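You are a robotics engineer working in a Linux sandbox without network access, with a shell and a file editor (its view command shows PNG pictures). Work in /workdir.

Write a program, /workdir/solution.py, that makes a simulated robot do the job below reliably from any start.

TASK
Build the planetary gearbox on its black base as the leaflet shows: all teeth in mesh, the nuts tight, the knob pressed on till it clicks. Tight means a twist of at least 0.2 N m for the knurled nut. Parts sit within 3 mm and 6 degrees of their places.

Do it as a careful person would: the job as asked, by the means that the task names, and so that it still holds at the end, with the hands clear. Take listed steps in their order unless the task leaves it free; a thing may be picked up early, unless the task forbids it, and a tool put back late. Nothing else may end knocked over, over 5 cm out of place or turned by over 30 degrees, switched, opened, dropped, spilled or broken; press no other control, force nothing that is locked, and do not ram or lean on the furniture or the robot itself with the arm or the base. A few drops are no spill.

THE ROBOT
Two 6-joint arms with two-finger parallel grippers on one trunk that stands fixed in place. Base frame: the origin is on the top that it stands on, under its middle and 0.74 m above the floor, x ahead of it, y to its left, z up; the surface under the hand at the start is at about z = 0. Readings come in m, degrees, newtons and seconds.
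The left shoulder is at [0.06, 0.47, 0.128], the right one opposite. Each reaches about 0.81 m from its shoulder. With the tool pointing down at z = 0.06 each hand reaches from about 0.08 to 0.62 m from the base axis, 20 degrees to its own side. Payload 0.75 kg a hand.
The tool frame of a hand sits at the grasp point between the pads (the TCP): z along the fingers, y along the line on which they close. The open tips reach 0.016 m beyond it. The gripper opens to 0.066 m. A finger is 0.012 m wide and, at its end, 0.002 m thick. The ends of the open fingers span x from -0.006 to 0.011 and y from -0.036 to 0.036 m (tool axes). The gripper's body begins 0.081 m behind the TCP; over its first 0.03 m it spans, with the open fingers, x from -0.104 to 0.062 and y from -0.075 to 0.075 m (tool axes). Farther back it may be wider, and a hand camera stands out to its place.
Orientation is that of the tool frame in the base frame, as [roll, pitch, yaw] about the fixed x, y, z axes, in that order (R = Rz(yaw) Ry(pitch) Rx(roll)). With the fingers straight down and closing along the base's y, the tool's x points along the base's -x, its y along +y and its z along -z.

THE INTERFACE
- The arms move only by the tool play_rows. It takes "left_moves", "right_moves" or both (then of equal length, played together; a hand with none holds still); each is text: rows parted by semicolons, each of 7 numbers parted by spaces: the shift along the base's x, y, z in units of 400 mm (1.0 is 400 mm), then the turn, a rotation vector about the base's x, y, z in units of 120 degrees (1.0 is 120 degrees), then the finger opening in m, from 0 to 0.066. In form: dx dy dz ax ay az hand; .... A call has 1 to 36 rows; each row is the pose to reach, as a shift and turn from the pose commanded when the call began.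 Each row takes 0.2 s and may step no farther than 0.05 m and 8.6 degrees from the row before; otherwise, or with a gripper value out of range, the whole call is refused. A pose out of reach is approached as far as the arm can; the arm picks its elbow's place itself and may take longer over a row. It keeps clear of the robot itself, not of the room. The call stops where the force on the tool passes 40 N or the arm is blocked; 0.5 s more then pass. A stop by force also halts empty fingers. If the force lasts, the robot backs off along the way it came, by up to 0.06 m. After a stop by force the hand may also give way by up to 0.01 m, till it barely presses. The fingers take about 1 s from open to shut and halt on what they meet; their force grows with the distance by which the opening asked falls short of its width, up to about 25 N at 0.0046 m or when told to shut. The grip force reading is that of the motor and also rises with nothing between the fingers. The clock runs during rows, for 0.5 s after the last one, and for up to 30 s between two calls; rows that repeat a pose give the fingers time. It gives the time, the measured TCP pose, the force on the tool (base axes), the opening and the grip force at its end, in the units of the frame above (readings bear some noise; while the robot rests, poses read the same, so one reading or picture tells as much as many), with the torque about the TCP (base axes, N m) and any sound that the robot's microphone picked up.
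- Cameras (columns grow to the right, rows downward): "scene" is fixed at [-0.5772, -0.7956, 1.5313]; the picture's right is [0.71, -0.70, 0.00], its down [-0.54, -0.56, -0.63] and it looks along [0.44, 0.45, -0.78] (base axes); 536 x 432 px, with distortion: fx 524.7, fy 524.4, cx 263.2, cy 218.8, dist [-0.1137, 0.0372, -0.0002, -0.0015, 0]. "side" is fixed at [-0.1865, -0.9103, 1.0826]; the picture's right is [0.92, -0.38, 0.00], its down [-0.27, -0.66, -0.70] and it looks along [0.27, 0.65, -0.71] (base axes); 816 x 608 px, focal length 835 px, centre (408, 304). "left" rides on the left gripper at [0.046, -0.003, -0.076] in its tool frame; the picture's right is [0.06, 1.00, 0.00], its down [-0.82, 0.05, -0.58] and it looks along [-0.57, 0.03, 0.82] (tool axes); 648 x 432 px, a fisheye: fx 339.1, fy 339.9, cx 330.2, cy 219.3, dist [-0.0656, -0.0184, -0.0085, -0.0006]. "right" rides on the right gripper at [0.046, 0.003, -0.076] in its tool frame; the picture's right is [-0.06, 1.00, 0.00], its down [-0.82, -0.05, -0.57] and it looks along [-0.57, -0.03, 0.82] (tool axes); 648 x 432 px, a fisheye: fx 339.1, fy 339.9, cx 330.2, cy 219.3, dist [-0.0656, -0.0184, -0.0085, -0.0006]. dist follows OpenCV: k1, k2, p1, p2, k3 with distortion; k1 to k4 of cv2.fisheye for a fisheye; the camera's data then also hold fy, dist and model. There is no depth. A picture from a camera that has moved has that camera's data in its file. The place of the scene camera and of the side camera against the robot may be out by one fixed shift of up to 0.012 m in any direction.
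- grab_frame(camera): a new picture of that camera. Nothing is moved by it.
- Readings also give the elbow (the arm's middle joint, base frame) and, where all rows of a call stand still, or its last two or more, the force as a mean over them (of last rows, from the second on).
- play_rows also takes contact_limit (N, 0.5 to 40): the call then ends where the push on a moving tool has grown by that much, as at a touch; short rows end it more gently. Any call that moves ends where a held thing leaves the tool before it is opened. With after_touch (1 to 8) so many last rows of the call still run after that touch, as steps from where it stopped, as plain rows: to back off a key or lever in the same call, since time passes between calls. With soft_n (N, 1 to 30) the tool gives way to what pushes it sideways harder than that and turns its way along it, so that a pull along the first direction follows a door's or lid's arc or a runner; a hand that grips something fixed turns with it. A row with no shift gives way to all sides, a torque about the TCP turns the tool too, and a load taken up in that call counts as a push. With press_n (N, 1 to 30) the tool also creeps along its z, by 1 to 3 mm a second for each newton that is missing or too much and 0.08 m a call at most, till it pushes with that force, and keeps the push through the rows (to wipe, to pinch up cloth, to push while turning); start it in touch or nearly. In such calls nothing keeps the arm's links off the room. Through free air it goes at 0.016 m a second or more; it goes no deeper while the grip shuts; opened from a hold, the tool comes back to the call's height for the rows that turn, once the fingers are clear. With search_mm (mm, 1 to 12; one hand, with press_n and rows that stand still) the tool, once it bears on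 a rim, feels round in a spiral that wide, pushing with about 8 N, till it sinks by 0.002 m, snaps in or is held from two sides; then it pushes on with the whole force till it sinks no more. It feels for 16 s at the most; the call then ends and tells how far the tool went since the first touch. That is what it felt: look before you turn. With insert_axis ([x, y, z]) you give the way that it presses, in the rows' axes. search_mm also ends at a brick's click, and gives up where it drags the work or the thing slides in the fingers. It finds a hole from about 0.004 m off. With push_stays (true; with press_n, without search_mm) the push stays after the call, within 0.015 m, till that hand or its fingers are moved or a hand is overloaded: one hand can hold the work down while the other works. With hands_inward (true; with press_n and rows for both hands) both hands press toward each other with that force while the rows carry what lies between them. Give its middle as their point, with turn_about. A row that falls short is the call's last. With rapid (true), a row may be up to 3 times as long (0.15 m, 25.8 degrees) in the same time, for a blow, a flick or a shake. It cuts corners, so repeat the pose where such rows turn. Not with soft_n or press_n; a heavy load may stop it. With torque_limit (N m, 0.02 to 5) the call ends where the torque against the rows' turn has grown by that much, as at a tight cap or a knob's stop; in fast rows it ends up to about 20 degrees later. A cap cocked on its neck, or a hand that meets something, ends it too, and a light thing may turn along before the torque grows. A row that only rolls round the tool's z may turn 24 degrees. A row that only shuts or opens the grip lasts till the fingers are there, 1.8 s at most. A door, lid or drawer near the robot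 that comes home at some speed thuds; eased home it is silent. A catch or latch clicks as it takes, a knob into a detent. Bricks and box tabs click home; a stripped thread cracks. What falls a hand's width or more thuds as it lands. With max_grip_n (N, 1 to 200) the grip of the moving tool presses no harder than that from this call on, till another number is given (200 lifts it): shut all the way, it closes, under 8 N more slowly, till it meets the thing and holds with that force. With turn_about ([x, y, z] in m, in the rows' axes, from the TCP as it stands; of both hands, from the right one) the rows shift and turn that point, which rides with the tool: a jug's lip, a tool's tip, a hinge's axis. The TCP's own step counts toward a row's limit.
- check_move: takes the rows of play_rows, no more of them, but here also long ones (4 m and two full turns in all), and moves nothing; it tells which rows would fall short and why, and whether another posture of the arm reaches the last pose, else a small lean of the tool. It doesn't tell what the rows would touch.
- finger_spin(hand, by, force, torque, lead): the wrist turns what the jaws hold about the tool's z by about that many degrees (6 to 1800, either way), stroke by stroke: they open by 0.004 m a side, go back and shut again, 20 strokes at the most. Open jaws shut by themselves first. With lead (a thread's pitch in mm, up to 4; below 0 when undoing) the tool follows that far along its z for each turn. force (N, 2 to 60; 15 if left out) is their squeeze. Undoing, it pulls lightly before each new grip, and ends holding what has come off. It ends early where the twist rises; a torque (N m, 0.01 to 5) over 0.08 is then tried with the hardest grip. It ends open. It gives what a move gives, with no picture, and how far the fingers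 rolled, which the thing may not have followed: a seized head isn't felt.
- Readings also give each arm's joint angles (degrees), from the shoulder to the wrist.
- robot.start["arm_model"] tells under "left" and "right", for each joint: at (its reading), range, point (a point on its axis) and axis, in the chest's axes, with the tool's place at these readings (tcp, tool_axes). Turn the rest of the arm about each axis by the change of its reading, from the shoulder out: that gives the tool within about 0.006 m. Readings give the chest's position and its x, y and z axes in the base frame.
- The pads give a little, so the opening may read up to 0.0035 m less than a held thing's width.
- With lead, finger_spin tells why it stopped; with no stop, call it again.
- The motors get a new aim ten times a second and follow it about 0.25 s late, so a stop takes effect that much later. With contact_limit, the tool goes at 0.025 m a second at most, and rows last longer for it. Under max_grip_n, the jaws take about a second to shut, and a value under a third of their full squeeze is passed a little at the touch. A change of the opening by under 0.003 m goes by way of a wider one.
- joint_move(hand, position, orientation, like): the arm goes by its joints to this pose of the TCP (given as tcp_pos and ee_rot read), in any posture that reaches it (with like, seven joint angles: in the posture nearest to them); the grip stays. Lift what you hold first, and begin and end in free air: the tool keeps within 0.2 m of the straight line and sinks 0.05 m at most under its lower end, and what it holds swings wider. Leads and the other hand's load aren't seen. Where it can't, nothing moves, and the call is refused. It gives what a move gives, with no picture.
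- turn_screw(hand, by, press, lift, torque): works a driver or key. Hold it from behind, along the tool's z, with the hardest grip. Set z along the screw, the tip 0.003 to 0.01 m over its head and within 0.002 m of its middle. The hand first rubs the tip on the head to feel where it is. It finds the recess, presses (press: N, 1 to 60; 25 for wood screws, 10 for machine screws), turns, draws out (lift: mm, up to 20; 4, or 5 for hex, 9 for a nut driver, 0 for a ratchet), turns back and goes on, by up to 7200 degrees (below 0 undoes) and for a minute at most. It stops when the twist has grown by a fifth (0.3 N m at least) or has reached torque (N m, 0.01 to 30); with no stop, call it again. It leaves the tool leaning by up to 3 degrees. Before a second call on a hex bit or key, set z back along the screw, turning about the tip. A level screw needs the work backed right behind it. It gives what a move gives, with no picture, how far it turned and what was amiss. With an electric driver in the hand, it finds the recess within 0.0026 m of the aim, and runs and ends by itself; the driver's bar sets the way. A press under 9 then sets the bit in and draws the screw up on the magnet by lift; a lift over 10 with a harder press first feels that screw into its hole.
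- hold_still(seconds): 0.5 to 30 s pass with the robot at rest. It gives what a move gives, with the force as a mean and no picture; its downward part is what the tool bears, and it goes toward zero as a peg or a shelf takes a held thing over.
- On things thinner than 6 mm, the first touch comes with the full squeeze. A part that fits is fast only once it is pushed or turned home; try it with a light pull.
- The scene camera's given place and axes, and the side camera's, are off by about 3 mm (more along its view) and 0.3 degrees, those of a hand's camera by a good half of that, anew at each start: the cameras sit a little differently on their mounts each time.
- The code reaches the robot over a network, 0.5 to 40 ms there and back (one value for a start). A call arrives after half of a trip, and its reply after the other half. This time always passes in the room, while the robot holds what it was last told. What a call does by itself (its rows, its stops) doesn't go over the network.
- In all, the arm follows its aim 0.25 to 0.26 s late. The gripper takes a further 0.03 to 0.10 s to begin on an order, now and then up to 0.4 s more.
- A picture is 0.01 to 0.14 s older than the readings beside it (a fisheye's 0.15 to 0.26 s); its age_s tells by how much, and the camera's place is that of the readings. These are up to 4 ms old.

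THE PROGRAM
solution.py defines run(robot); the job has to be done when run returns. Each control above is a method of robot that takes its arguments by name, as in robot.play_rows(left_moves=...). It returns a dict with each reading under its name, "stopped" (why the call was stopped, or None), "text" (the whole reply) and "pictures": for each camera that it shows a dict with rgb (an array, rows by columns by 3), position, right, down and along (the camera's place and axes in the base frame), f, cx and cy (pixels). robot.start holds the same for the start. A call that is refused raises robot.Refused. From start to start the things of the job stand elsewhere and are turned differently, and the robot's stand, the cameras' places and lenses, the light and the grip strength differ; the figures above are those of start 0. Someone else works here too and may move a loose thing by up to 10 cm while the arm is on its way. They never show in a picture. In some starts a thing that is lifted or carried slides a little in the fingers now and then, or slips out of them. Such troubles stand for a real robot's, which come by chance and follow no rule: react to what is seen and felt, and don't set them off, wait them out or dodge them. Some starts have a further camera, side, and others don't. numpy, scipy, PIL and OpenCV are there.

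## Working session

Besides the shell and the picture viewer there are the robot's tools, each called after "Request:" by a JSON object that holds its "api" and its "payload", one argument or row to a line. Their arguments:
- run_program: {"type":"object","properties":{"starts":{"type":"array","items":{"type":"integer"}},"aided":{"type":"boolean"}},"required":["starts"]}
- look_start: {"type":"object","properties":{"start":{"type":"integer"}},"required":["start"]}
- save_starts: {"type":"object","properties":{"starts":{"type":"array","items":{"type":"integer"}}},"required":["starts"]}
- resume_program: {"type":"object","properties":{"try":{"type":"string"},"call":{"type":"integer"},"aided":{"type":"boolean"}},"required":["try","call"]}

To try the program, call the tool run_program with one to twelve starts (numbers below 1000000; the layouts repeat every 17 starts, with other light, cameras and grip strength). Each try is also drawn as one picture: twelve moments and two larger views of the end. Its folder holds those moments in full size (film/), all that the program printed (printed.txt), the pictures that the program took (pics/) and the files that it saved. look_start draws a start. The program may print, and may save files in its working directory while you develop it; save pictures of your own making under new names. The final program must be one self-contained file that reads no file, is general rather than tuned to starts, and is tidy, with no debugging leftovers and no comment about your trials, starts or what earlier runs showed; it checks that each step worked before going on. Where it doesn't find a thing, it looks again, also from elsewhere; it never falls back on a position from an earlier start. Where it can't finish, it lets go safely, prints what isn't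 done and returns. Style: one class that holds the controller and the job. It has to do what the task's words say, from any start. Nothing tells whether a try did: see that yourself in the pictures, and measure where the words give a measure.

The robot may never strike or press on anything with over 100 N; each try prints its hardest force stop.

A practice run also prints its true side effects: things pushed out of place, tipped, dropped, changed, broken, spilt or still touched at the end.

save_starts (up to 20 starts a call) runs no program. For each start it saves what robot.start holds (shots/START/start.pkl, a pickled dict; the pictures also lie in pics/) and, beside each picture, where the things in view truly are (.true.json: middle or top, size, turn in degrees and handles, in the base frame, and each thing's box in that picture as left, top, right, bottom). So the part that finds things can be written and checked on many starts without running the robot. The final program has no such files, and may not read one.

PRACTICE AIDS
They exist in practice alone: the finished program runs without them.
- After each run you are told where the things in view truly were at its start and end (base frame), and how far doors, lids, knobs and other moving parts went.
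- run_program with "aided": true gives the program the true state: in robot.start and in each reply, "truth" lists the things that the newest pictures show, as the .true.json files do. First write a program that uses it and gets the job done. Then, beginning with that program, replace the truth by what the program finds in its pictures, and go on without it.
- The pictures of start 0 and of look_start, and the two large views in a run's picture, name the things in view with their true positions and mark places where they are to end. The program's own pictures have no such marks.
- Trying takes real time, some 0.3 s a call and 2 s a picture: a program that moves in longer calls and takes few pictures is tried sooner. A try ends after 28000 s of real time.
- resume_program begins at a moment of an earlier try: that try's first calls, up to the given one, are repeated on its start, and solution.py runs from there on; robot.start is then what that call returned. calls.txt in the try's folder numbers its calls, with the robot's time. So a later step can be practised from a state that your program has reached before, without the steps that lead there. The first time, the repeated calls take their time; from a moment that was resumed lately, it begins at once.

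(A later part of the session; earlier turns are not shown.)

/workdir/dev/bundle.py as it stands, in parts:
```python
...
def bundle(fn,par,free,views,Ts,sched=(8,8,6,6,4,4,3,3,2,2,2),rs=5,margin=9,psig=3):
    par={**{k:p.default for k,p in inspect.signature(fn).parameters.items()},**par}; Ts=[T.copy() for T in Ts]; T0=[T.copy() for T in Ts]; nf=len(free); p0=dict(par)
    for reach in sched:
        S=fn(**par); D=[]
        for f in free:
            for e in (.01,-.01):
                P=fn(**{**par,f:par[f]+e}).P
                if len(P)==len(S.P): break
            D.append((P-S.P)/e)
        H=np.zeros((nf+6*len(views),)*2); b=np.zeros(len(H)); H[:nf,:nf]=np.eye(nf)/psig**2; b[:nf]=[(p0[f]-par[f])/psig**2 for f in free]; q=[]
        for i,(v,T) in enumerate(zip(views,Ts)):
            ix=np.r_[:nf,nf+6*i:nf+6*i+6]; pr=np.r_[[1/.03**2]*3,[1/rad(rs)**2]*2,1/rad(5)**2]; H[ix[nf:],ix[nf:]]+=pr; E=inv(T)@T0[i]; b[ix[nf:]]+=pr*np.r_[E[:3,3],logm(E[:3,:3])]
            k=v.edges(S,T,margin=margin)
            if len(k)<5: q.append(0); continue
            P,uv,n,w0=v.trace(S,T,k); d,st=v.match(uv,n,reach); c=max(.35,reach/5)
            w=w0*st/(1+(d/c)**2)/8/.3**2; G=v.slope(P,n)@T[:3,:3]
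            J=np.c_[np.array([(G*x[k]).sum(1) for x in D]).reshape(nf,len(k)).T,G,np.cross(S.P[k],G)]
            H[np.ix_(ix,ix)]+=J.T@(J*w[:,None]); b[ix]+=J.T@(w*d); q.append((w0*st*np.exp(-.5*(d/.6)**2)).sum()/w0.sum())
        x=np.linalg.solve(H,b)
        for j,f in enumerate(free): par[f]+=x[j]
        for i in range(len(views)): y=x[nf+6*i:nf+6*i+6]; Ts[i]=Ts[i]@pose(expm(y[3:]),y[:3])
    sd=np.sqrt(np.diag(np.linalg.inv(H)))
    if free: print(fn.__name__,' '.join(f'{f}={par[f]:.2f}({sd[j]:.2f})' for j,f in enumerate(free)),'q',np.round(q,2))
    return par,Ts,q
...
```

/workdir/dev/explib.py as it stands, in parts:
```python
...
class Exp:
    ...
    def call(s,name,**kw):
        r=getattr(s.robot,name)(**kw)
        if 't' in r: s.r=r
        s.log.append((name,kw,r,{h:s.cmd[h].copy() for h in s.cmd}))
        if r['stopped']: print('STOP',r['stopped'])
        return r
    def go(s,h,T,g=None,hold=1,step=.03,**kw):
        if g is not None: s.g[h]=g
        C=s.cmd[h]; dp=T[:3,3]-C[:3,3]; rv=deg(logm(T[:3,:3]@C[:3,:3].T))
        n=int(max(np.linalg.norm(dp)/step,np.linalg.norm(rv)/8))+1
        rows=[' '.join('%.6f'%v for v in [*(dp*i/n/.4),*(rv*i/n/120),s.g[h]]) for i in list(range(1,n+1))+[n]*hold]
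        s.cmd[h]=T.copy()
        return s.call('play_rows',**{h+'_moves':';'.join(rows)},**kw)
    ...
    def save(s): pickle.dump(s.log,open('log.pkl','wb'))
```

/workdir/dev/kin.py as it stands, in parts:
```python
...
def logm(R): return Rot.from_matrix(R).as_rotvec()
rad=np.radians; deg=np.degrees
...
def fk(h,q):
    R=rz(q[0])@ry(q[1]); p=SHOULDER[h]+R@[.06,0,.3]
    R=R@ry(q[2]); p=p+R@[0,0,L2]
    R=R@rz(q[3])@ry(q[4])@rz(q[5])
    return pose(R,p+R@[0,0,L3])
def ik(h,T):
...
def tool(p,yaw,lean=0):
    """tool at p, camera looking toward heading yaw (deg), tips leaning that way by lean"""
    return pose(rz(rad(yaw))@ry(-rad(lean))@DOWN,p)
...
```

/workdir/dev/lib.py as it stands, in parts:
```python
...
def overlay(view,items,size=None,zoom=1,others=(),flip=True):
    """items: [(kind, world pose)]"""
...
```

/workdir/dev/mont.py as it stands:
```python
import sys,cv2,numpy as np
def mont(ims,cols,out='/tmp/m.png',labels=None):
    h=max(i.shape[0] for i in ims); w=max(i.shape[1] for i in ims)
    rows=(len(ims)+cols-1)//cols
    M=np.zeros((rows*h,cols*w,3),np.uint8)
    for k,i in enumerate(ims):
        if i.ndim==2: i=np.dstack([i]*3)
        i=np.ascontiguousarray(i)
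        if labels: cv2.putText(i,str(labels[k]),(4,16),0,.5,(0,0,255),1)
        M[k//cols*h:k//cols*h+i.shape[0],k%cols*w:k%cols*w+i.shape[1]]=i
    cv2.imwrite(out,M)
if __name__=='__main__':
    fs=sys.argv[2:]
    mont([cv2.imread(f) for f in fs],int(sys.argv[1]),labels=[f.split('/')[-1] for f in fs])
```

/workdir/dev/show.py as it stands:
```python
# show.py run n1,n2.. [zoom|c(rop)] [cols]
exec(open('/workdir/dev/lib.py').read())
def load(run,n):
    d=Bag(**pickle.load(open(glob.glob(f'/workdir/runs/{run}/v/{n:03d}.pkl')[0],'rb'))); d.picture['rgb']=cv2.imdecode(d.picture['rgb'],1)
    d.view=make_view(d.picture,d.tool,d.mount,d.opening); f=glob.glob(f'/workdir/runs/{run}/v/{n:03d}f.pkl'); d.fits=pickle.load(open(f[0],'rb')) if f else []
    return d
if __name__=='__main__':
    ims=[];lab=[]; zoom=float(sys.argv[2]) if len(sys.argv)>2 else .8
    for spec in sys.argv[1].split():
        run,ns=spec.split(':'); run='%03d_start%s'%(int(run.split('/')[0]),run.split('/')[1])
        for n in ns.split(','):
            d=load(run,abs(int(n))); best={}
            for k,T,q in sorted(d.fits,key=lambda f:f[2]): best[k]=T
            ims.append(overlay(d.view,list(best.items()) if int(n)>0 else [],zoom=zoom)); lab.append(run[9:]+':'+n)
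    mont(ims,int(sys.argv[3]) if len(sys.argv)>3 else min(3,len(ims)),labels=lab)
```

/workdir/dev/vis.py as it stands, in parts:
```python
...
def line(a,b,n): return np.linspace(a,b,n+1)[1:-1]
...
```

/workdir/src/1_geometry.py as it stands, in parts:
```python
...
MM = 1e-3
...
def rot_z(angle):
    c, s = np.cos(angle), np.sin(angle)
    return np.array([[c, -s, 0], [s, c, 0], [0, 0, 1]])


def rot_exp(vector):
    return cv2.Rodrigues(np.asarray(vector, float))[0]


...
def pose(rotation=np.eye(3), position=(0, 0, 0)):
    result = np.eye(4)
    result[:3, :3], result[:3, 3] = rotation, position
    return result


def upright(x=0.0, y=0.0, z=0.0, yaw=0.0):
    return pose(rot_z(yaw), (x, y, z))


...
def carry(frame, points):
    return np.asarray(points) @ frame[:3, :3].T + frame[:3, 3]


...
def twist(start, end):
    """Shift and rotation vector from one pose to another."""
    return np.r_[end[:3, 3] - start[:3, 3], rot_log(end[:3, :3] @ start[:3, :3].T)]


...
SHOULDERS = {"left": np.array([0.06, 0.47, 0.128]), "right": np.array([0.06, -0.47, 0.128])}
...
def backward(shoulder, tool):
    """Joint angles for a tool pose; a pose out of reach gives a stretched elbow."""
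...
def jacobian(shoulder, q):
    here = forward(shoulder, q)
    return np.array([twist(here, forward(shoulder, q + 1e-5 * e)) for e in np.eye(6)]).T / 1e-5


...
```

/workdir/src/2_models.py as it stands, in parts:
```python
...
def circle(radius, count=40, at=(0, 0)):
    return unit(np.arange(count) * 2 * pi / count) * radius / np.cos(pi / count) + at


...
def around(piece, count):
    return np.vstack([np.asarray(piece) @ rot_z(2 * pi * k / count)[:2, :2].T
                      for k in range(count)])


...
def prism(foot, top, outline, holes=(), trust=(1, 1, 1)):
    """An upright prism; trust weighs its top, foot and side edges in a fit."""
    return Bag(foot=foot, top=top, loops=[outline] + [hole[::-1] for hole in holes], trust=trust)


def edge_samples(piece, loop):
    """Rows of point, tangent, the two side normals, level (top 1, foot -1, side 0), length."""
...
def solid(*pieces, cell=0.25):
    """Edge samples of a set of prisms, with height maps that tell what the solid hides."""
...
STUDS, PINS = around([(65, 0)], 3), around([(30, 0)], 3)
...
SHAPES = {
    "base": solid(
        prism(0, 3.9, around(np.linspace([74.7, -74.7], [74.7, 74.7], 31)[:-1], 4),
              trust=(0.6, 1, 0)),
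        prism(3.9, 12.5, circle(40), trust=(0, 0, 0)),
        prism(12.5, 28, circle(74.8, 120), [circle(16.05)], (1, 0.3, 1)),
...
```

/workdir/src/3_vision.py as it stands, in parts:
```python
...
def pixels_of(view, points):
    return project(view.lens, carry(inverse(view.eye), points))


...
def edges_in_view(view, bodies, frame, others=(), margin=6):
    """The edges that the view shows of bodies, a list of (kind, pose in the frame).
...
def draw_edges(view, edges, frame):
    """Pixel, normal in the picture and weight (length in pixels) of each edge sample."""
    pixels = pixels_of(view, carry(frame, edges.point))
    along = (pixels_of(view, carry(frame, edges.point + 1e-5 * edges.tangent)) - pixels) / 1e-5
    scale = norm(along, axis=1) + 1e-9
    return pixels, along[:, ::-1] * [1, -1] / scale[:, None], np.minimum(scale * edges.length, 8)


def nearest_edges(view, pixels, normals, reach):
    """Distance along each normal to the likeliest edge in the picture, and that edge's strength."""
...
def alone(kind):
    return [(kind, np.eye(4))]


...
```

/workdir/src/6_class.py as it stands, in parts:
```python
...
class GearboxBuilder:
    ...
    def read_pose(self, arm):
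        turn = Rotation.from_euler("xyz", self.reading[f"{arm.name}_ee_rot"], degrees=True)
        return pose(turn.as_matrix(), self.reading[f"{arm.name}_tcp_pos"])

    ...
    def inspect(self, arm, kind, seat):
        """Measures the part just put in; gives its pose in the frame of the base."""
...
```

View /tmp/m.png

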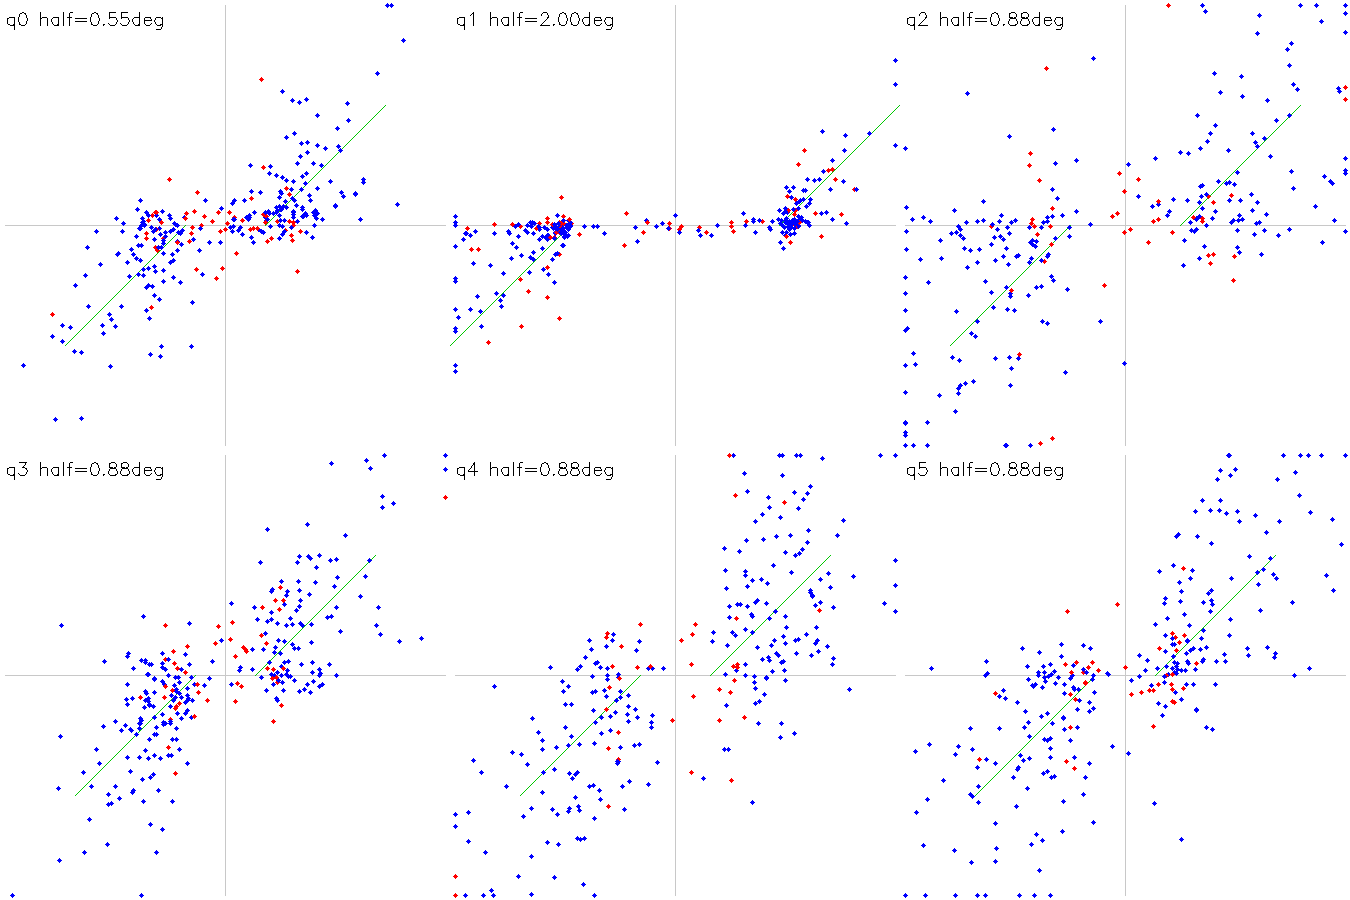

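```bash
cd /workdir && cat dev/explib.py dev/e5.py dev/e6.py; ls runs; for r in 006_start12 007_start12 008_start12 009_start12; do ls runs/$r | tr '\n' ' '; wc -l runs/$r/calls.txt; done
```

```text
import pickle,time
class Exp:
    def __init__(s,robot):
        s.robot=robot; s.r=robot.start; s.log=[('start',{},robot.start,None)]
        s.cmd={h:tread(h,s.r) for h in SHOULDER}; s.g={h:.066 for h in SHOULDER}
    def call(s,name,**kw):
        r=getattr(s.robot,name)(**kw)
        if 't' in r: s.r=r
        s.log.append((name,kw,r,{h:s.cmd[h].copy() for h in s.cmd}))
        if r['stopped']: print('STOP',r['stopped'])
        return r
    def go(s,h,T,g=None,hold=1,step=.03,**kw):
        if g is not None: s.g[h]=g
        C=s.cmd[h]; dp=T[:3,3]-C[:3,3]; rv=deg(logm(T[:3,:3]@C[:3,:3].T))
        n=int(max(np.linalg.norm(dp)/step,np.linalg.norm(rv)/8))+1
        rows=[' '.join('%.6f'%v for v in [*(dp*i/n/.4),*(rv*i/n/120),s.g[h]]) for i in list(range(1,n+1))+[n]*hold]
        s.cmd[h]=T.copy()
        return s.call('play_rows',**{h+'_moves':';'.join(rows)},**kw)
    def grab(s,c,tag=None):
        r=s.call('grab_frame',camera=c); r['tag']=tag; r['reading']=s.r; return r['pictures'][c]
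    def save(s): pickle.dump(s.log,open('log.pkl','wb'))
def run(robot):
    e=Exp(robot); rng=np.random.default_rng(0); D=[]
    try:
        e.go('left',tool([.3,.35,.25],0))
        h='right'; B=np.array([.25,-.05,0])
        T0=tool(B+[0,-.02,.16],65); e.go(h,T0); q0=ik(h,T0); qc=q0.copy()
        w=rad([.2,1.1,.3,.25,.25,.25])
        for mode in 'cdefg':
            t0=time.time(); s0=e.r['t']
            for k in range(32):
                qn=q0+rad(rng.normal(0,.6,6)) if k%4==0 else qc+rad(rng.normal(0,.25,6))
                ramp=lambda n:[qc+(qn-qc)*i/n for i in range(1,n+1)]
                kw={}
                if mode=='c': Q=ramp(6)
                if mode=='d': Q=[qn+w*1.6*(1-i/8)*(-1)**i for i in range(9)]
                if mode=='e': Q=[qn+(qc-qn)*.5**i for i in range(1,6)]+[qn]
                if mode=='f': Q=ramp(2); kw=dict(contact_limit=40)
                if mode=='g': Q=[qn+w*1.6*(1-i/20)*(-1)**i for i in range(17)]+[qn]
                C=e.cmd[h]; rows=[]
                for q in Q:
                    T=fk(h,q); rows.append(' '.join('%.7f'%v for v in [*((T[:3,3]-C[:3,3])/.4),*(deg(logm(T[:3,:3]@C[:3,:3].T))/120),.066]))
                try: e.cmd[h]=fk(h,qn); r=e.call('play_rows',right_moves=';'.join(rows),**kw); qc=qn
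                except robot.Refused: e.cmd[h]=C; continue
                r['mode']=mode
            print(mode,time.time()-t0,e.r['t']-s0)
    finally: e.save()
def run(robot):
    e=Exp(robot)
    try:
        e.go('left',tool([.3,.35,.25],0))
        h='right'; B=np.array([.25,-.05,0])
        T0=tool(B+[0,-.02,.18],65); e.go(h,T0); q=ik(h,T0)
        for j,st,n in((0,.03,20),(3,.05,16),(4,.05,16),(2,.06,18)):
            for sg in (1,-1):
                for k in range(n):
                    q[j]+=sg*rad(st); r=e.go(h,fk(h,q),hold=0); r['mode']=f'j{j}'
        T=fk(h,q)
        for st in (.0005,.002):
          for k in range(20):
            T[2,3]-=st; r=e.go(h,T,hold=0); r['mode']=f'z{st}'
    finally: e.save()
002_start0
003_start12
004_start12
005_start29
006_start12
007_start12
008_start12
008_start29
008_start46
008_start63
009_start12
010_start0
010_start1
010_start12
010_start16
010_start2
010_start3
010_start5
010_start6
010_start7
010_start9
011_start0
011_start12
011_start5
calls.txt film film.png log.pkl pics printed.txt solution.py 125 runs/006_start12/calls.txt
calls.txt film film.png log.pkl pics printed.txt solution.py 162 runs/007_start12/calls.txt
calls.txt film film.png log.pkl pics printed.txt solution.py 162 runs/008_start12/calls.txt
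calls.txt film film.png log.pkl pics printed.txt solution.py 182 runs/009_start12/calls.txt
```

```bash
cd /workdir && cat > /tmp/a.py <<'E'
exec(open('/workdir/dev/lib.py').read())
def rd(r,h): return pose(Rotation.from_euler('xyz',r[h+'_ee_rot'],degrees=True).as_matrix(),r[h+'_tcp_pos'])
L=pickle.load(open('/workdir/runs/009_start12/log.pkl','rb')); h='right'; sh=SHOULDERS[h]
print(L[10][2]['text'])
rows=[]
for n,kw,r,c in L:
    if 'mode' in r:
        q=backward(sh,rd(r,h)); qc=backward(sh,c[h]); tau=jacobian(sh,q).T@np.r_[r[h+'_force'],r[h+'_wrist_torque']]
        rows.append(np.r_[deg(q),deg(qc),tau])
R=np.array(rows); im=np.full((1200,1500,3),255,'u1')
for j in range(6):
    oy=100+200*j; cv2.line(im,(0,oy),(1500,oy),(200,200,200))
    lead=R[:,6+j]-R[:,j]; lead-=lead.mean(); tau=-R[:,12+j]; s=90/abs(lead).max(); st=90/abs(tau).max()
    for y,c in((lead*s,(255,0,0)),(tau*st,(0,0,255))):
        cv2.polylines(im,[np.c_[np.arange(len(y))*8+20,oy-y].astype('i4')],False,c,1,cv2.LINE_AA)
    cv2.putText(im,f'q{j} blue lead {90/s:.2f}deg, red tau {90/st:.2f}',(0,oy-80),0,.6,(0,0,0))
cv2.imwrite('/tmp/m.png',im)
E
python /tmp/a.py
```

```text
t: 10.4
left_tcp_pos: [0.3013, 0.3481, 0.2507]
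left_ee_rot: [179.9, -0.9, 180.0]
left_force: [5.7, -4.4, 1.8]
left_wrist_torque: [0.13, 0.13, 0.01]
left_opening: 0.0657
left_grasp_force: 0.0
left_joint angles: [26.5, -16.1, 0.0, 102.8, 0.3, 94.2, 26.6]
left_elbow: [0.0372, 0.479, 0.4337]
right_tcp_pos: [0.2485, -0.0699, 0.1737]
right_ee_rot: [178.9, -1.6, -115.0]
right_force: [4.6, 8.9, 2.6]
right_wrist_torque: [-0.21, 0.04, 0.04]
right_opening: 0.0659
right_grasp_force: 0.1
right_joint angles: [64.3, 17.8, 0.0, 76.4, 1.1, 87.4, -0.8]
right_elbow: [0.1229, -0.333, 0.3956]
right joints allow a turn about the tool's z of: [170.0, -170.0]
chest position: [-0.0001, 0.0001, 0.1283]
chest axes: [[1.0, 0.0, 0.0], [0.0, 1.0, 0.0], [0.0, 0.0, 1.0]]
```

View /tmp/m.png

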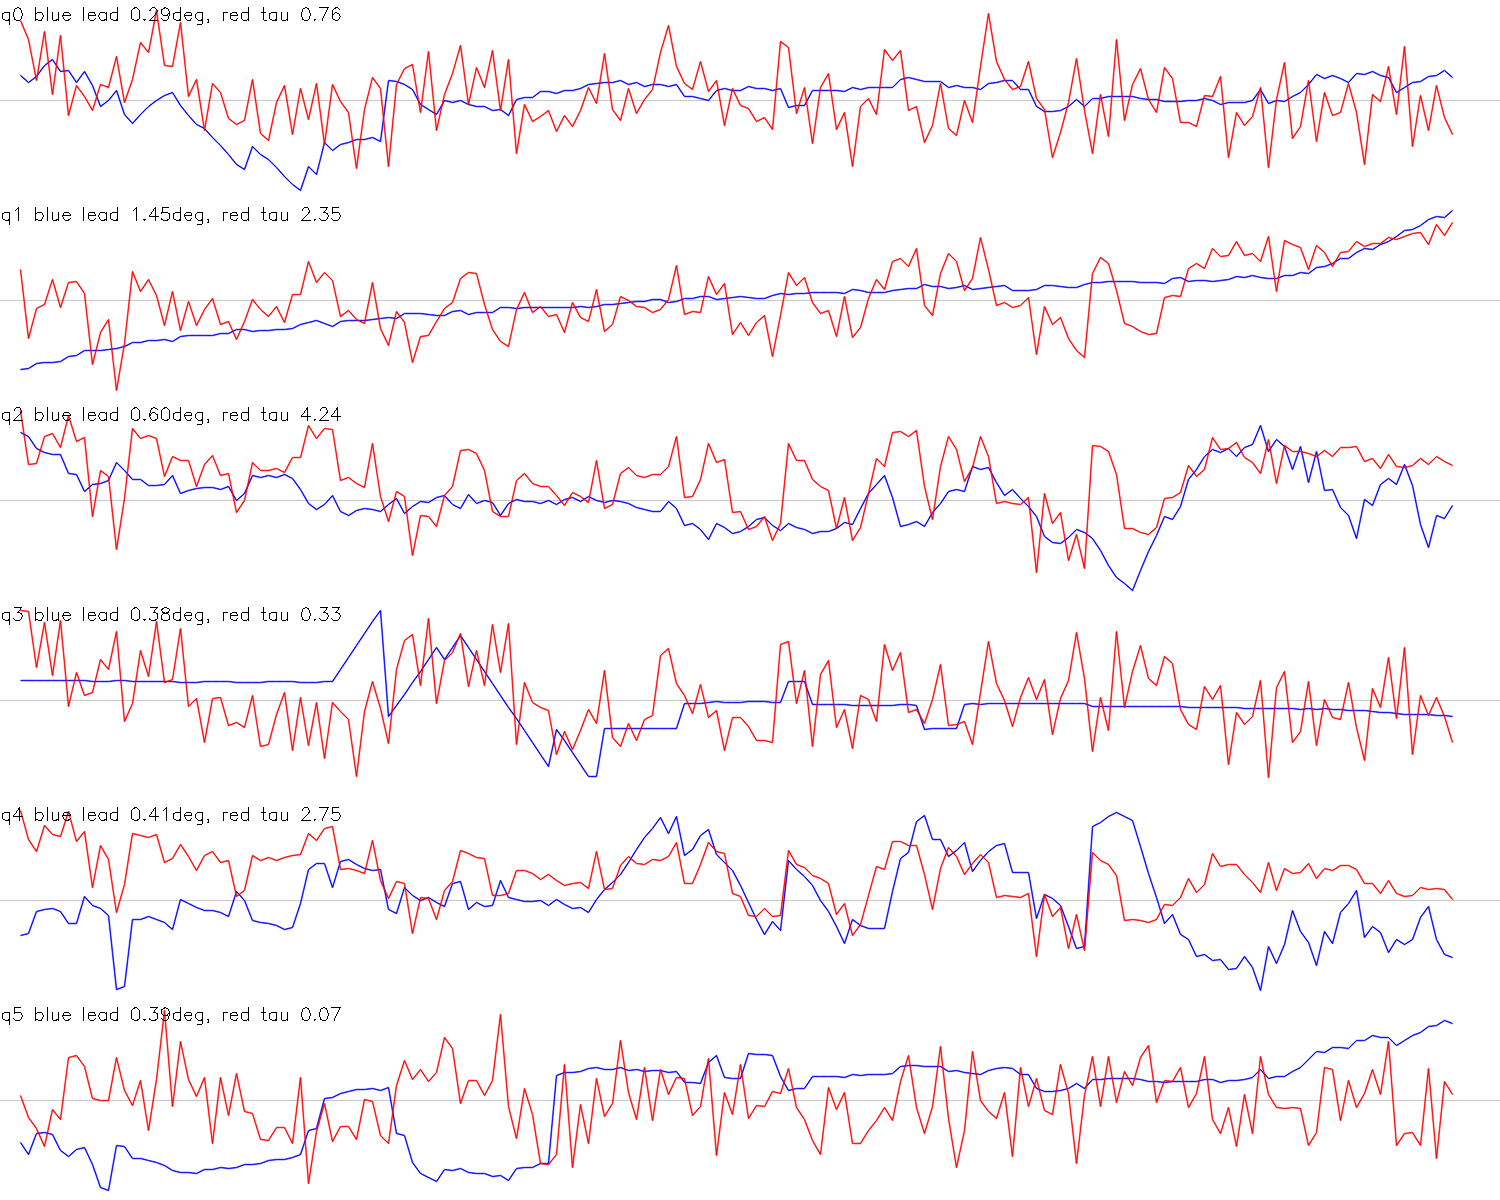

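```bash
cd /workdir && cat > dev/e8.py <<'E'
def run(robot):
    e=Exp(robot); rng=np.random.default_rng(0); D=[]
    try:
        e.go('left',tool([.3,.35,.25],0))
        h='right'; B=np.array([.25,-.05,0])
        T0=tool(B+[0,-.02,.17],65); e.go(h,T0); q0=ik(h,T0); qc=q0.copy()
        e6=np.eye(6)[5]
        for mode in 'chijk':
            t0=time.time(); s0=e.r['t']
            for k in range(36):
                qn=q0+rad(rng.normal(0,.6,6)) if k%4==0 else qc+rad(rng.normal(0,.25,6))
                ramp=lambda n:[qc+(qn-qc)*i/n for i in range(1,n+1)]
                kw={}
                if mode=='c': Q=ramp(3)
                if mode=='h': Q=ramp(2)+[qn+e6*rad(4),qn]
                if mode=='i': Q=ramp(2)+[qn+e6*rad(1.6),qn]
                if mode=='j': w=rad([.5,-2.6,1.,.6,1.,.8]); Q=[qn+w,qn+w,qn+w*.5,qn]
                if mode=='k': w=rad([.5,-2.6,1.,.6,1.,.8]); Q=[qn+w,qn+w,qn+w*.5,qn+w*.2+e6*rad(3),qn]
                C=e.cmd[h]; rows=[]
                for q in Q:
                    T=fk(h,q); rows.append(' '.join('%.7f'%v for v in [*((T[:3,3]-C[:3,3])/.4),*(deg(logm(T[:3,:3]@C[:3,:3].T))/120),.066]))
                try: e.cmd[h]=fk(h,qn); r=e.call('play_rows',right_moves=';'.join(rows),**kw); qc=qn
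                except robot.Refused: e.cmd[h]=C; print('ref'); continue
                r['mode']=mode
    finally: e.save()
E
head -5 runs/009_start12/solution.py; cat dev/kin.py dev/explib.py dev/e8.py > solution.py; python -c "exec(open('solution.py').read()); print(deg,tread)"
```

```text
import numpy as np, cv2
from scipy.spatial.transform import Rotation as Rot
SHOULDER={'left':np.array([.06,.47,.128]),'right':np.array([.06,-.47,.128])}
def rx(a): c,s=np.cos(a),np.sin(a); return np.array([[1,0,0],[0,c,-s],[0,s,c]])
def ry(a): c,s=np.cos(a),np.sin(a); return np.array([[c,0,s],[0,1,0],[-s,0,c]])
<ufunc 'degrees'> <function tread at 0x7f1b67f4da80>
```

Request:
{"api": "run_program", "payload": {
  "starts": [12]
}}

```text
start 12: the program ran to its end; ended at 245 s after 182 calls; force stops 0; side effects: none; picture: runs/012_start12/film.png
truly, at the start (base frame, m): bronze bush middle [0.282, 0.074, 0.008], turned 171.0 degrees; output carrier middle [0.123, 0.158, 0.017], turned -76.0 degrees; middle carrier middle [0.458, -0.144, 0.019], turned -52.0 degrees; planet gear middle [0.177, 0.324, 0.008], turned -89.0 degrees; planet gear middle [0.187, 0.011, 0.008], turned 154.0 degrees; planet gear middle [0.497, -0.016, 0.008], turned 178.0 degrees; planet gear middle [0.145, -0.343, 0.008], turned 178.0 degrees; planet gear middle [0.125, -0.075, 0.008], turned -15.0 degrees; planet gear middle [0.21, -0.414, 0.008], turned -36.0 degrees; ring gear middle [0.375, 0.39, 0.012], turned -141.0 degrees; ring gear middle [0.399, -0.324, 0.012], turned -152.0 degrees; sun gear middle [0.069, -0.186, 0.026], turned 21.0 degrees; gearbox cover middle [0.436, 0.169, 0.009], turned -16.0 degrees; knurled nut middle [0.37, 0.045, 0.008], turned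 -94.0 degrees; knurled nut middle [0.267, -0.185, 0.008], turned -87.0 degrees; knurled nut middle [0.655, -0.289, 0.008], turned 126.0 degrees
truly, at the end (base frame, m): bronze bush middle [0.282, 0.074, 0.008], turned 171.0 degrees; output carrier middle [0.123, 0.158, 0.017], turned -76.0 degrees; middle carrier middle [0.458, -0.144, 0.019], turned -52.0 degrees; planet gear middle [0.177, 0.324, 0.008], turned -89.0 degrees; planet gear middle [0.187, 0.011, 0.008], turned 154.0 degrees; planet gear middle [0.497, -0.016, 0.008], turned 178.0 degrees; planet gear middle [0.145, -0.343, 0.008], turned 178.0 degrees; planet gear middle [0.125, -0.075, 0.008], turned -15.0 degrees; planet gear middle [0.21, -0.414, 0.008], turned -36.0 degrees; ring gear middle [0.375, 0.39, 0.012], turned -141.0 degrees; ring gear middle [0.399, -0.324, 0.012], turned -152.0 degrees; sun gear middle [0.069, -0.186, 0.026], turned 21.0 degrees; gearbox cover middle [0.436, 0.169, 0.009], turned -16.0 degrees; knurled nut middle [0.37, 0.045, 0.008], turned -94.0 degrees; knurled nut middle [0.267, -0.185, 0.008], turned -87.0 degrees; knurled nut middle [0.655, -0.289, 0.008], turned 126.0 degrees
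```

```bash
cd /workdir && cat > /tmp/a.py <<'E'
exec(open('/workdir/dev/lib.py').read())
def rd(r,h): return pose(Rotation.from_euler('xyz',r[h+'_ee_rot'],degrees=True).as_matrix(),r[h+'_tcp_pos'])
L=pickle.load(open(glob.glob(f'/workdir/runs/{sys.argv[1]}*/log.pkl')[0],'rb')); h='right'; sh=SHOULDERS[h]
D={}
for n,kw,r,c in L:
    if 'mode' in r:
        q=backward(sh,rd(r,h)); qc=backward(sh,c[h]); t=twist(c[h],rd(r,h)); Rz=rot_z(q[0])
        D.setdefault(r['mode'],[]).append(np.r_[deg(q),deg(qc),t[:3]@Rz*1e3,deg(t[3:]@Rz)])
im=np.full((1200,1500,3),255,'u1'); x0=10
for m,R in D.items():
    R=np.array(R); lead=R[:,6:12]-R[:,:6]
    print(m,'lead mean',lead[3:].mean(0),'sd',lead[3:].std(0),'cart sd',R[3:,12:].std(0))
    for j in range(6):
        oy=100+200*j; cv2.line(im,(0,oy),(1500,oy),(200,200,200)); s=[200,60,120,150,150,150][j]
        cv2.polylines(im,[np.c_[np.arange(len(R))*7+x0,oy-lead[:,j]*s].astype('i4')],False,(255,0,0),1,cv2.LINE_AA)
        cv2.putText(im,f'q{j} half {100/s:.2f}deg',(0,oy-80),0,.6,(0,0,0))
    x0+=len(R)*7+30
cv2.imwrite('/tmp/m.png',im)
E
python /tmp/a.py 012
```

```text
c lead mean [ 0.46 -0.38  0.15 -1.13 -0.77  0.6 ] sd [0.14 0.53 0.29 0.18 0.2  0.19] cart sd [1.06 1.23 4.37 0.18 0.6  0.18]
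h lead mean [ 0.52 -0.1   0.05 -1.15 -0.75  0.32] sd [0.1  0.57 0.26 0.1  0.13 0.16] cart sd [1.07 0.74 4.47 0.1  0.64 0.16]
i lead mean [ 0.5  -0.01 -0.02 -1.13 -0.74  0.38] sd [0.12 0.6  0.22 0.09 0.18 0.17] cart sd [1.27 0.83 4.52 0.09 0.53 0.16]
j lead mean [ 0.39  0.99 -0.43 -1.33 -0.87  0.4 ] sd [0.1  0.19 0.25 0.1  0.21 0.21] cart sd [0.84 0.64 1.05 0.1  0.24 0.15]
k lead mean [ 0.36  1.   -0.42 -1.28 -0.87  0.31] sd [0.12 0.14 0.23 0.1  0.18 0.18] cart sd [0.69 0.76 1.06 0.1  0.19 0.12]
```

View /tmp/m.png

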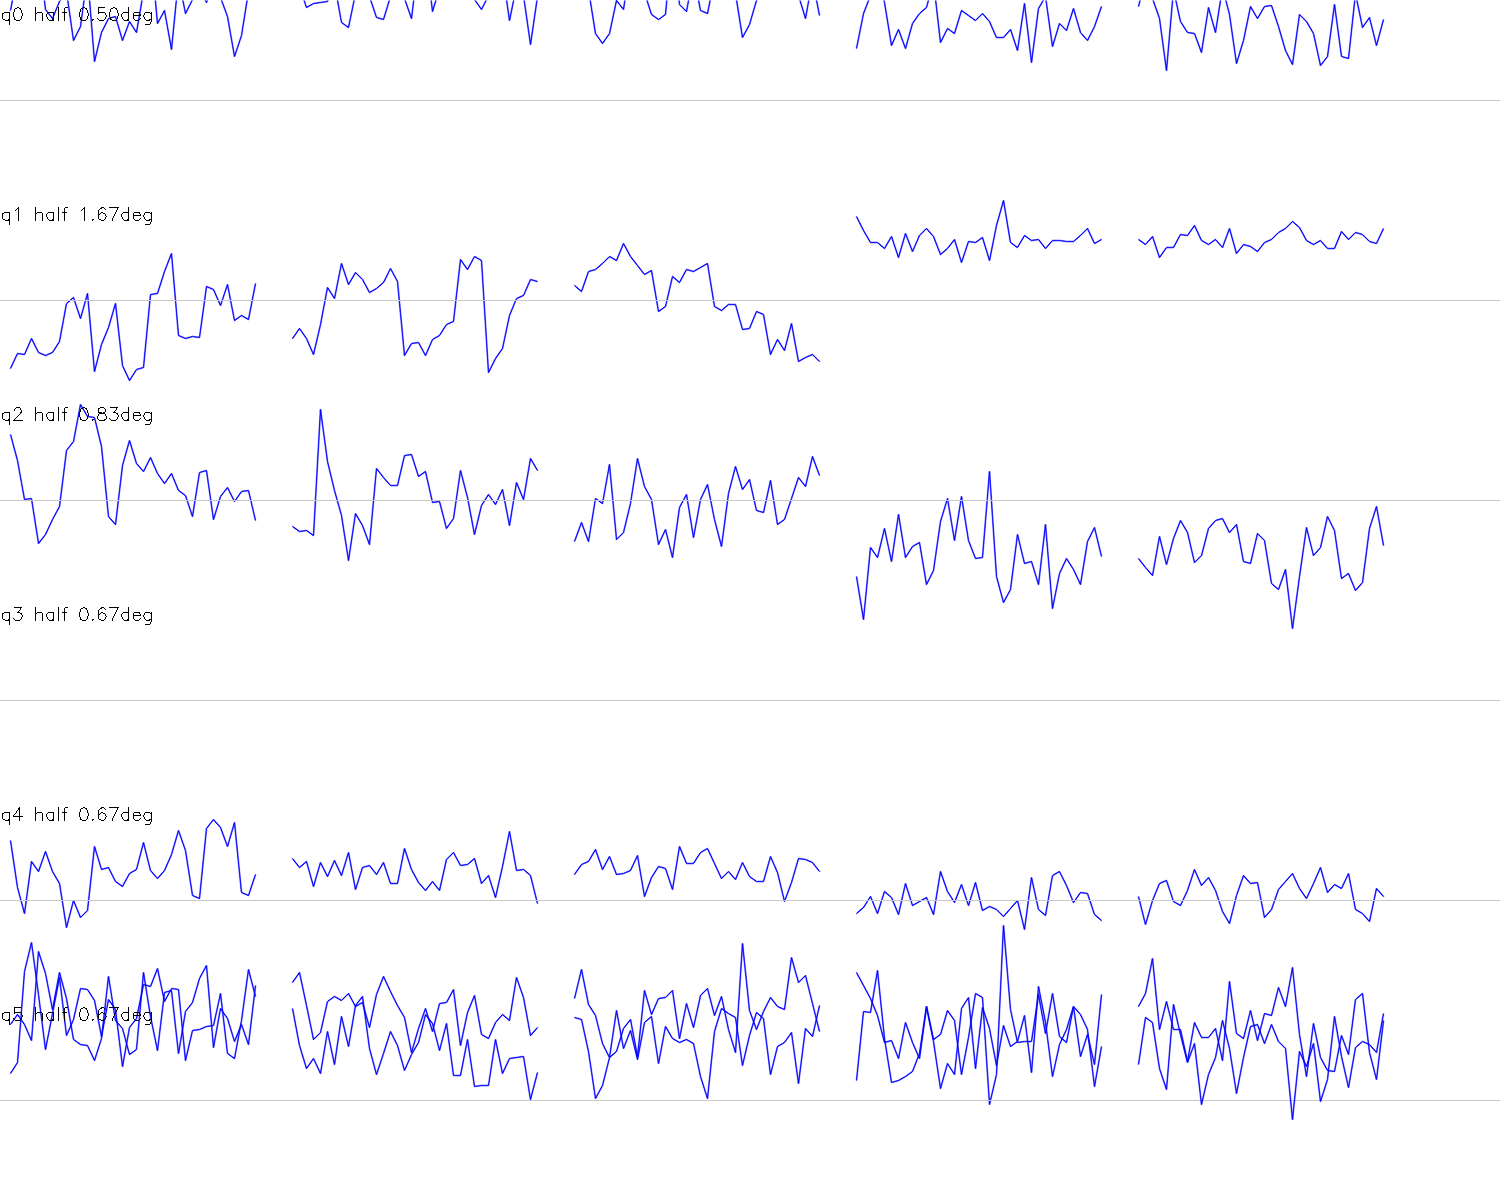

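```bash
cd /workdir && cat > dev/bundle2.py <<'E'
# parametric dimension fitting on dev views; fn(**par) -> list of prisms
__name__='x'; exec(open('/workdir/dev/show.py').read())
import inspect
def rows_of(pieces):
    r=np.vstack([edge_samples(p,l) for p in pieces for l in p.loops]); return r[r[:,13]>0][:,:3]*MM
def bundle(fn,par,free,obs,sched=(6,5,4,3,3,2,2,2),psig=2):
    """obs: list of [view, pose, others]"""
    par={**{k:p.default for k,p in inspect.signature(fn).parameters.items()},**par}; p0=dict(par); nf=len(free)
    from scipy.spatial import cKDTree
    for reach in sched:
        S=SHAPES['tmp']=solid(*fn(**par),cell=.3); D=[]; tree=cKDTree(np.c_[S.point,S.tangent])
        for f in free:
            for e in(.01,-.01):
                P=rows_of(fn(**{**par,f:par[f]+e}))
                if len(P)==len(S.point): break
            D.append((P-S.point)/e)
        H=np.zeros((nf+6*len(obs),)*2); b=np.zeros(len(H)); H[:nf,:nf]=np.eye(nf)/psig**2; b[:nf]=[(p0[f]-par[f])/psig**2 for f in free]; q=[]
        for i,(v,T,oth) in enumerate(obs):
            ix=np.r_[:nf,nf+6*i:nf+6*i+6]; H[ix[nf:],ix[nf:]]+=np.r_[[1/.01**2]*3,[1/rad(2)**2]*3]
            E=edges_in_view(v,alone('tmp'),T,oth)
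            if len(E.point)<8: q.append(0); continue
            k=tree.query(np.c_[E.point,E.tangent])[1]
            px,n,ln=draw_edges(v,E,T); d,st=nearest_edges(v,px,n,reach); w=1.4*ln*st/(1+(d/max(.35,reach/4))**2)
            G=((pixels_of(v,carry(T,E.point[:,None]+1e-6*np.eye(3)))-px[:,None])*n[:,None]).sum(2)/1e-6
            J=np.c_[np.array([(G*x[k]).sum(1) for x in D]).reshape(nf,len(k)).T,G,np.cross(E.point,G)]
            H[np.ix_(ix,ix)]+=J.T@(J*w[:,None]); b[ix]+=J.T@(w*d); q.append((ln*st*np.exp(-.5*(d/.7)**2)).sum()/ln.sum())
        x=np.linalg.solve(H,b)
        for j,f in enumerate(free): par[f]+=x[j]
        for i,o in enumerate(obs): y=x[nf+6*i:nf+6*i+6]; o[1]=o[1]@pose(rot_exp(y[3:]),y[:3])
    sd=np.sqrt(np.diag(np.linalg.inv(H)))
    print(fn.__name__,' '.join(f'{f}={par[f]:.2f}({sd[j]:.2f})' for j,f in enumerate(free)),'q',np.round(q,2))
    return par
def lastfit(d,kind): return max([f for f in d.fits if f[0]==kind],key=lambda f:f[2])[1]
E
cat > /tmp/b.py <<'E'
exec(open('/workdir/dev/bundle2.py').read())
def m_base(half=74.7,t=5.9,screw=66,sr=4.8,sz=8.7,R=74.8,z0=14.5,hole=16.05,sr1=3.7,sr2=3.7,sz2=100.5,zf=0.):
    return [prism(zf,t,around(np.linspace([half,-half],[half,half],31)[:-1],4),trust=(.6,1,0)),prism(t,z0,circle(40),trust=(0,0,0)),prism(z0,30,circle(R,120),[circle(hole)],(1,.3,1)),
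     *[prism(t,sz,circle(sr,16,at),trust=(1,0,0)) for at in around([(screw,screw)],4)],*[prism(30,80,circle(sr1,20,at),trust=(0,.3,1)) for at in STUDS],*[prism(80,sz2,circle(sr2,20,at),trust=(1,0,1)) for at in STUDS]]
obs=[]
for run,ns in(('011_start0',(4,5,6,10,11,12)),('011_start12',(4,5,6,10,11,12)),('011_start5',(4,5,6))):
    for n in ns:
        d=load(run,n)
        if not any(f[0]=='base' for f in d.fits): continue
        T=lastfit(load(run,4) if run[-1]=='5' else d,'base')
        oth=[(p.kind,T@p.pose) for p in d.built]+[(k,lastfit(d,k)) for k in {f[0] for f in d.fits}-{'base'}]
        obs.append([d.view,T@upright(z=-2*MM),oth])
bundle(m_base,{},[],obs,(10,8,6,4,3))
p=bundle(m_base,{},'half t screw sr sz R z0 hole sr1 sr2 sz2 zf'.split(),obs)
mont([overlay(o[0],[('tmp',o[1])],zoom=1.4,others=o[2]) for o in (obs[2],obs[5],obs[-3],obs[-2])],2)
E
python /tmp/b.py
```

```text
m_base  q [0.63 0.85 0.75 0.63 0.69 0.68 0.67 0.8  0.76 0.65 0.69 0.66 0.66]
m_base half=74.66(0.09) t=5.68(0.17) screw=65.93(0.08) sr=4.80(0.03) sz=9.00(0.19) R=74.90(0.04) z0=16.15(0.29) hole=16.47(0.02) sr1=3.74(0.01) sr2=3.77(0.01) sz2=100.20(0.09) zf=0.00(2.00) q [0.67 0.87 0.76 0.64 0.72 0.68 0.68 0.82 0.78 0.66 0.72 0.69 0.68]
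```

View /tmp/m.png

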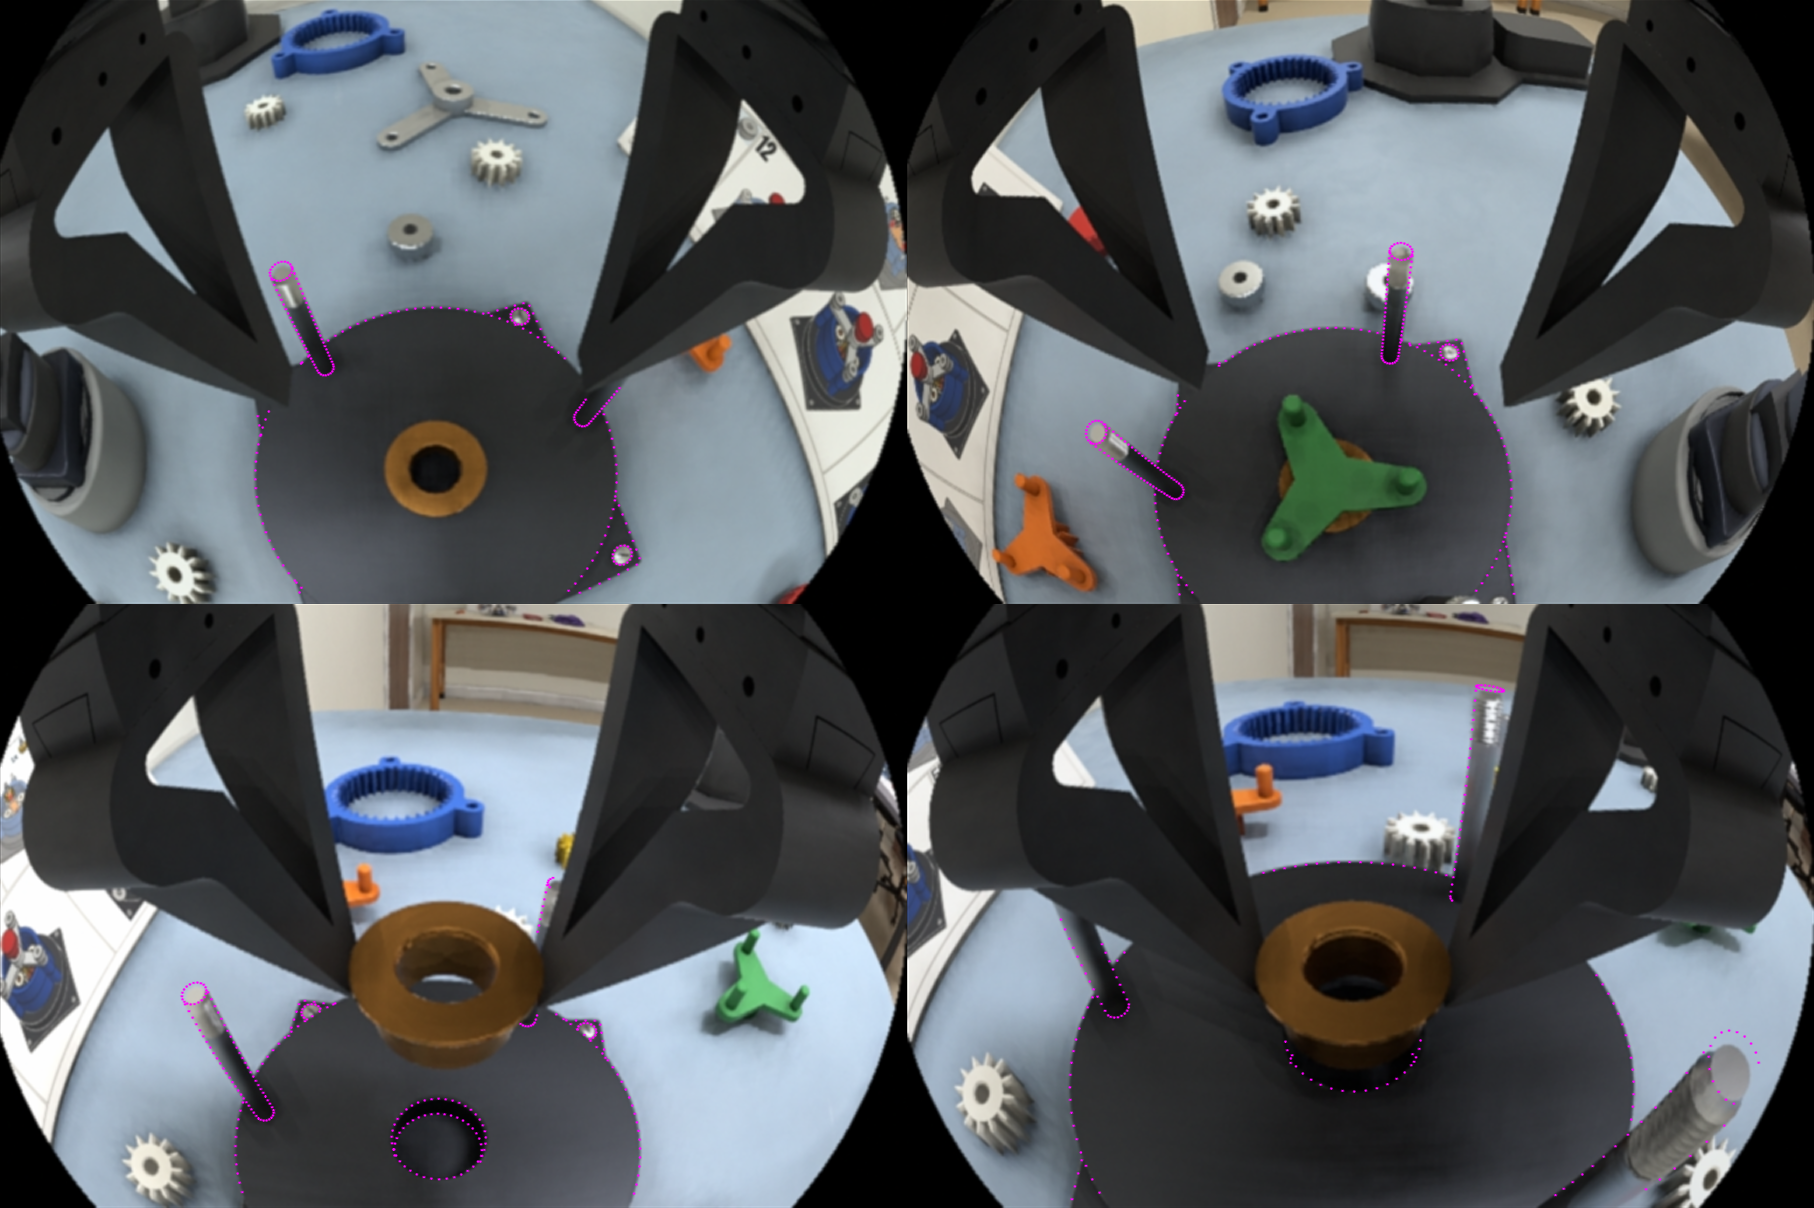

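```bash
cd /workdir && cat > /tmp/c.py <<'E'
exec(open('/workdir/dev/bundle2.py').read())
ims=[]
for n,(x,y) in((25,(240,205)),(25,(380,280)),(26,(240,300)),(38,(230,150)),(56,(230,260)),(43,(150,290))):
    im=load('011_start12',n).picture['rgb'][::-1,::-1,::-1]; c=im[y:y+130,x:x+160]; c=(255*(c/255.)**.75).astype('u1'); ims.append(cv2.resize(c,None,fx=3.5,fy=3.5,interpolation=cv2.INTER_CUBIC))
mont(ims,3)
E
python /tmp/c.py
```

```text
(no output)
```

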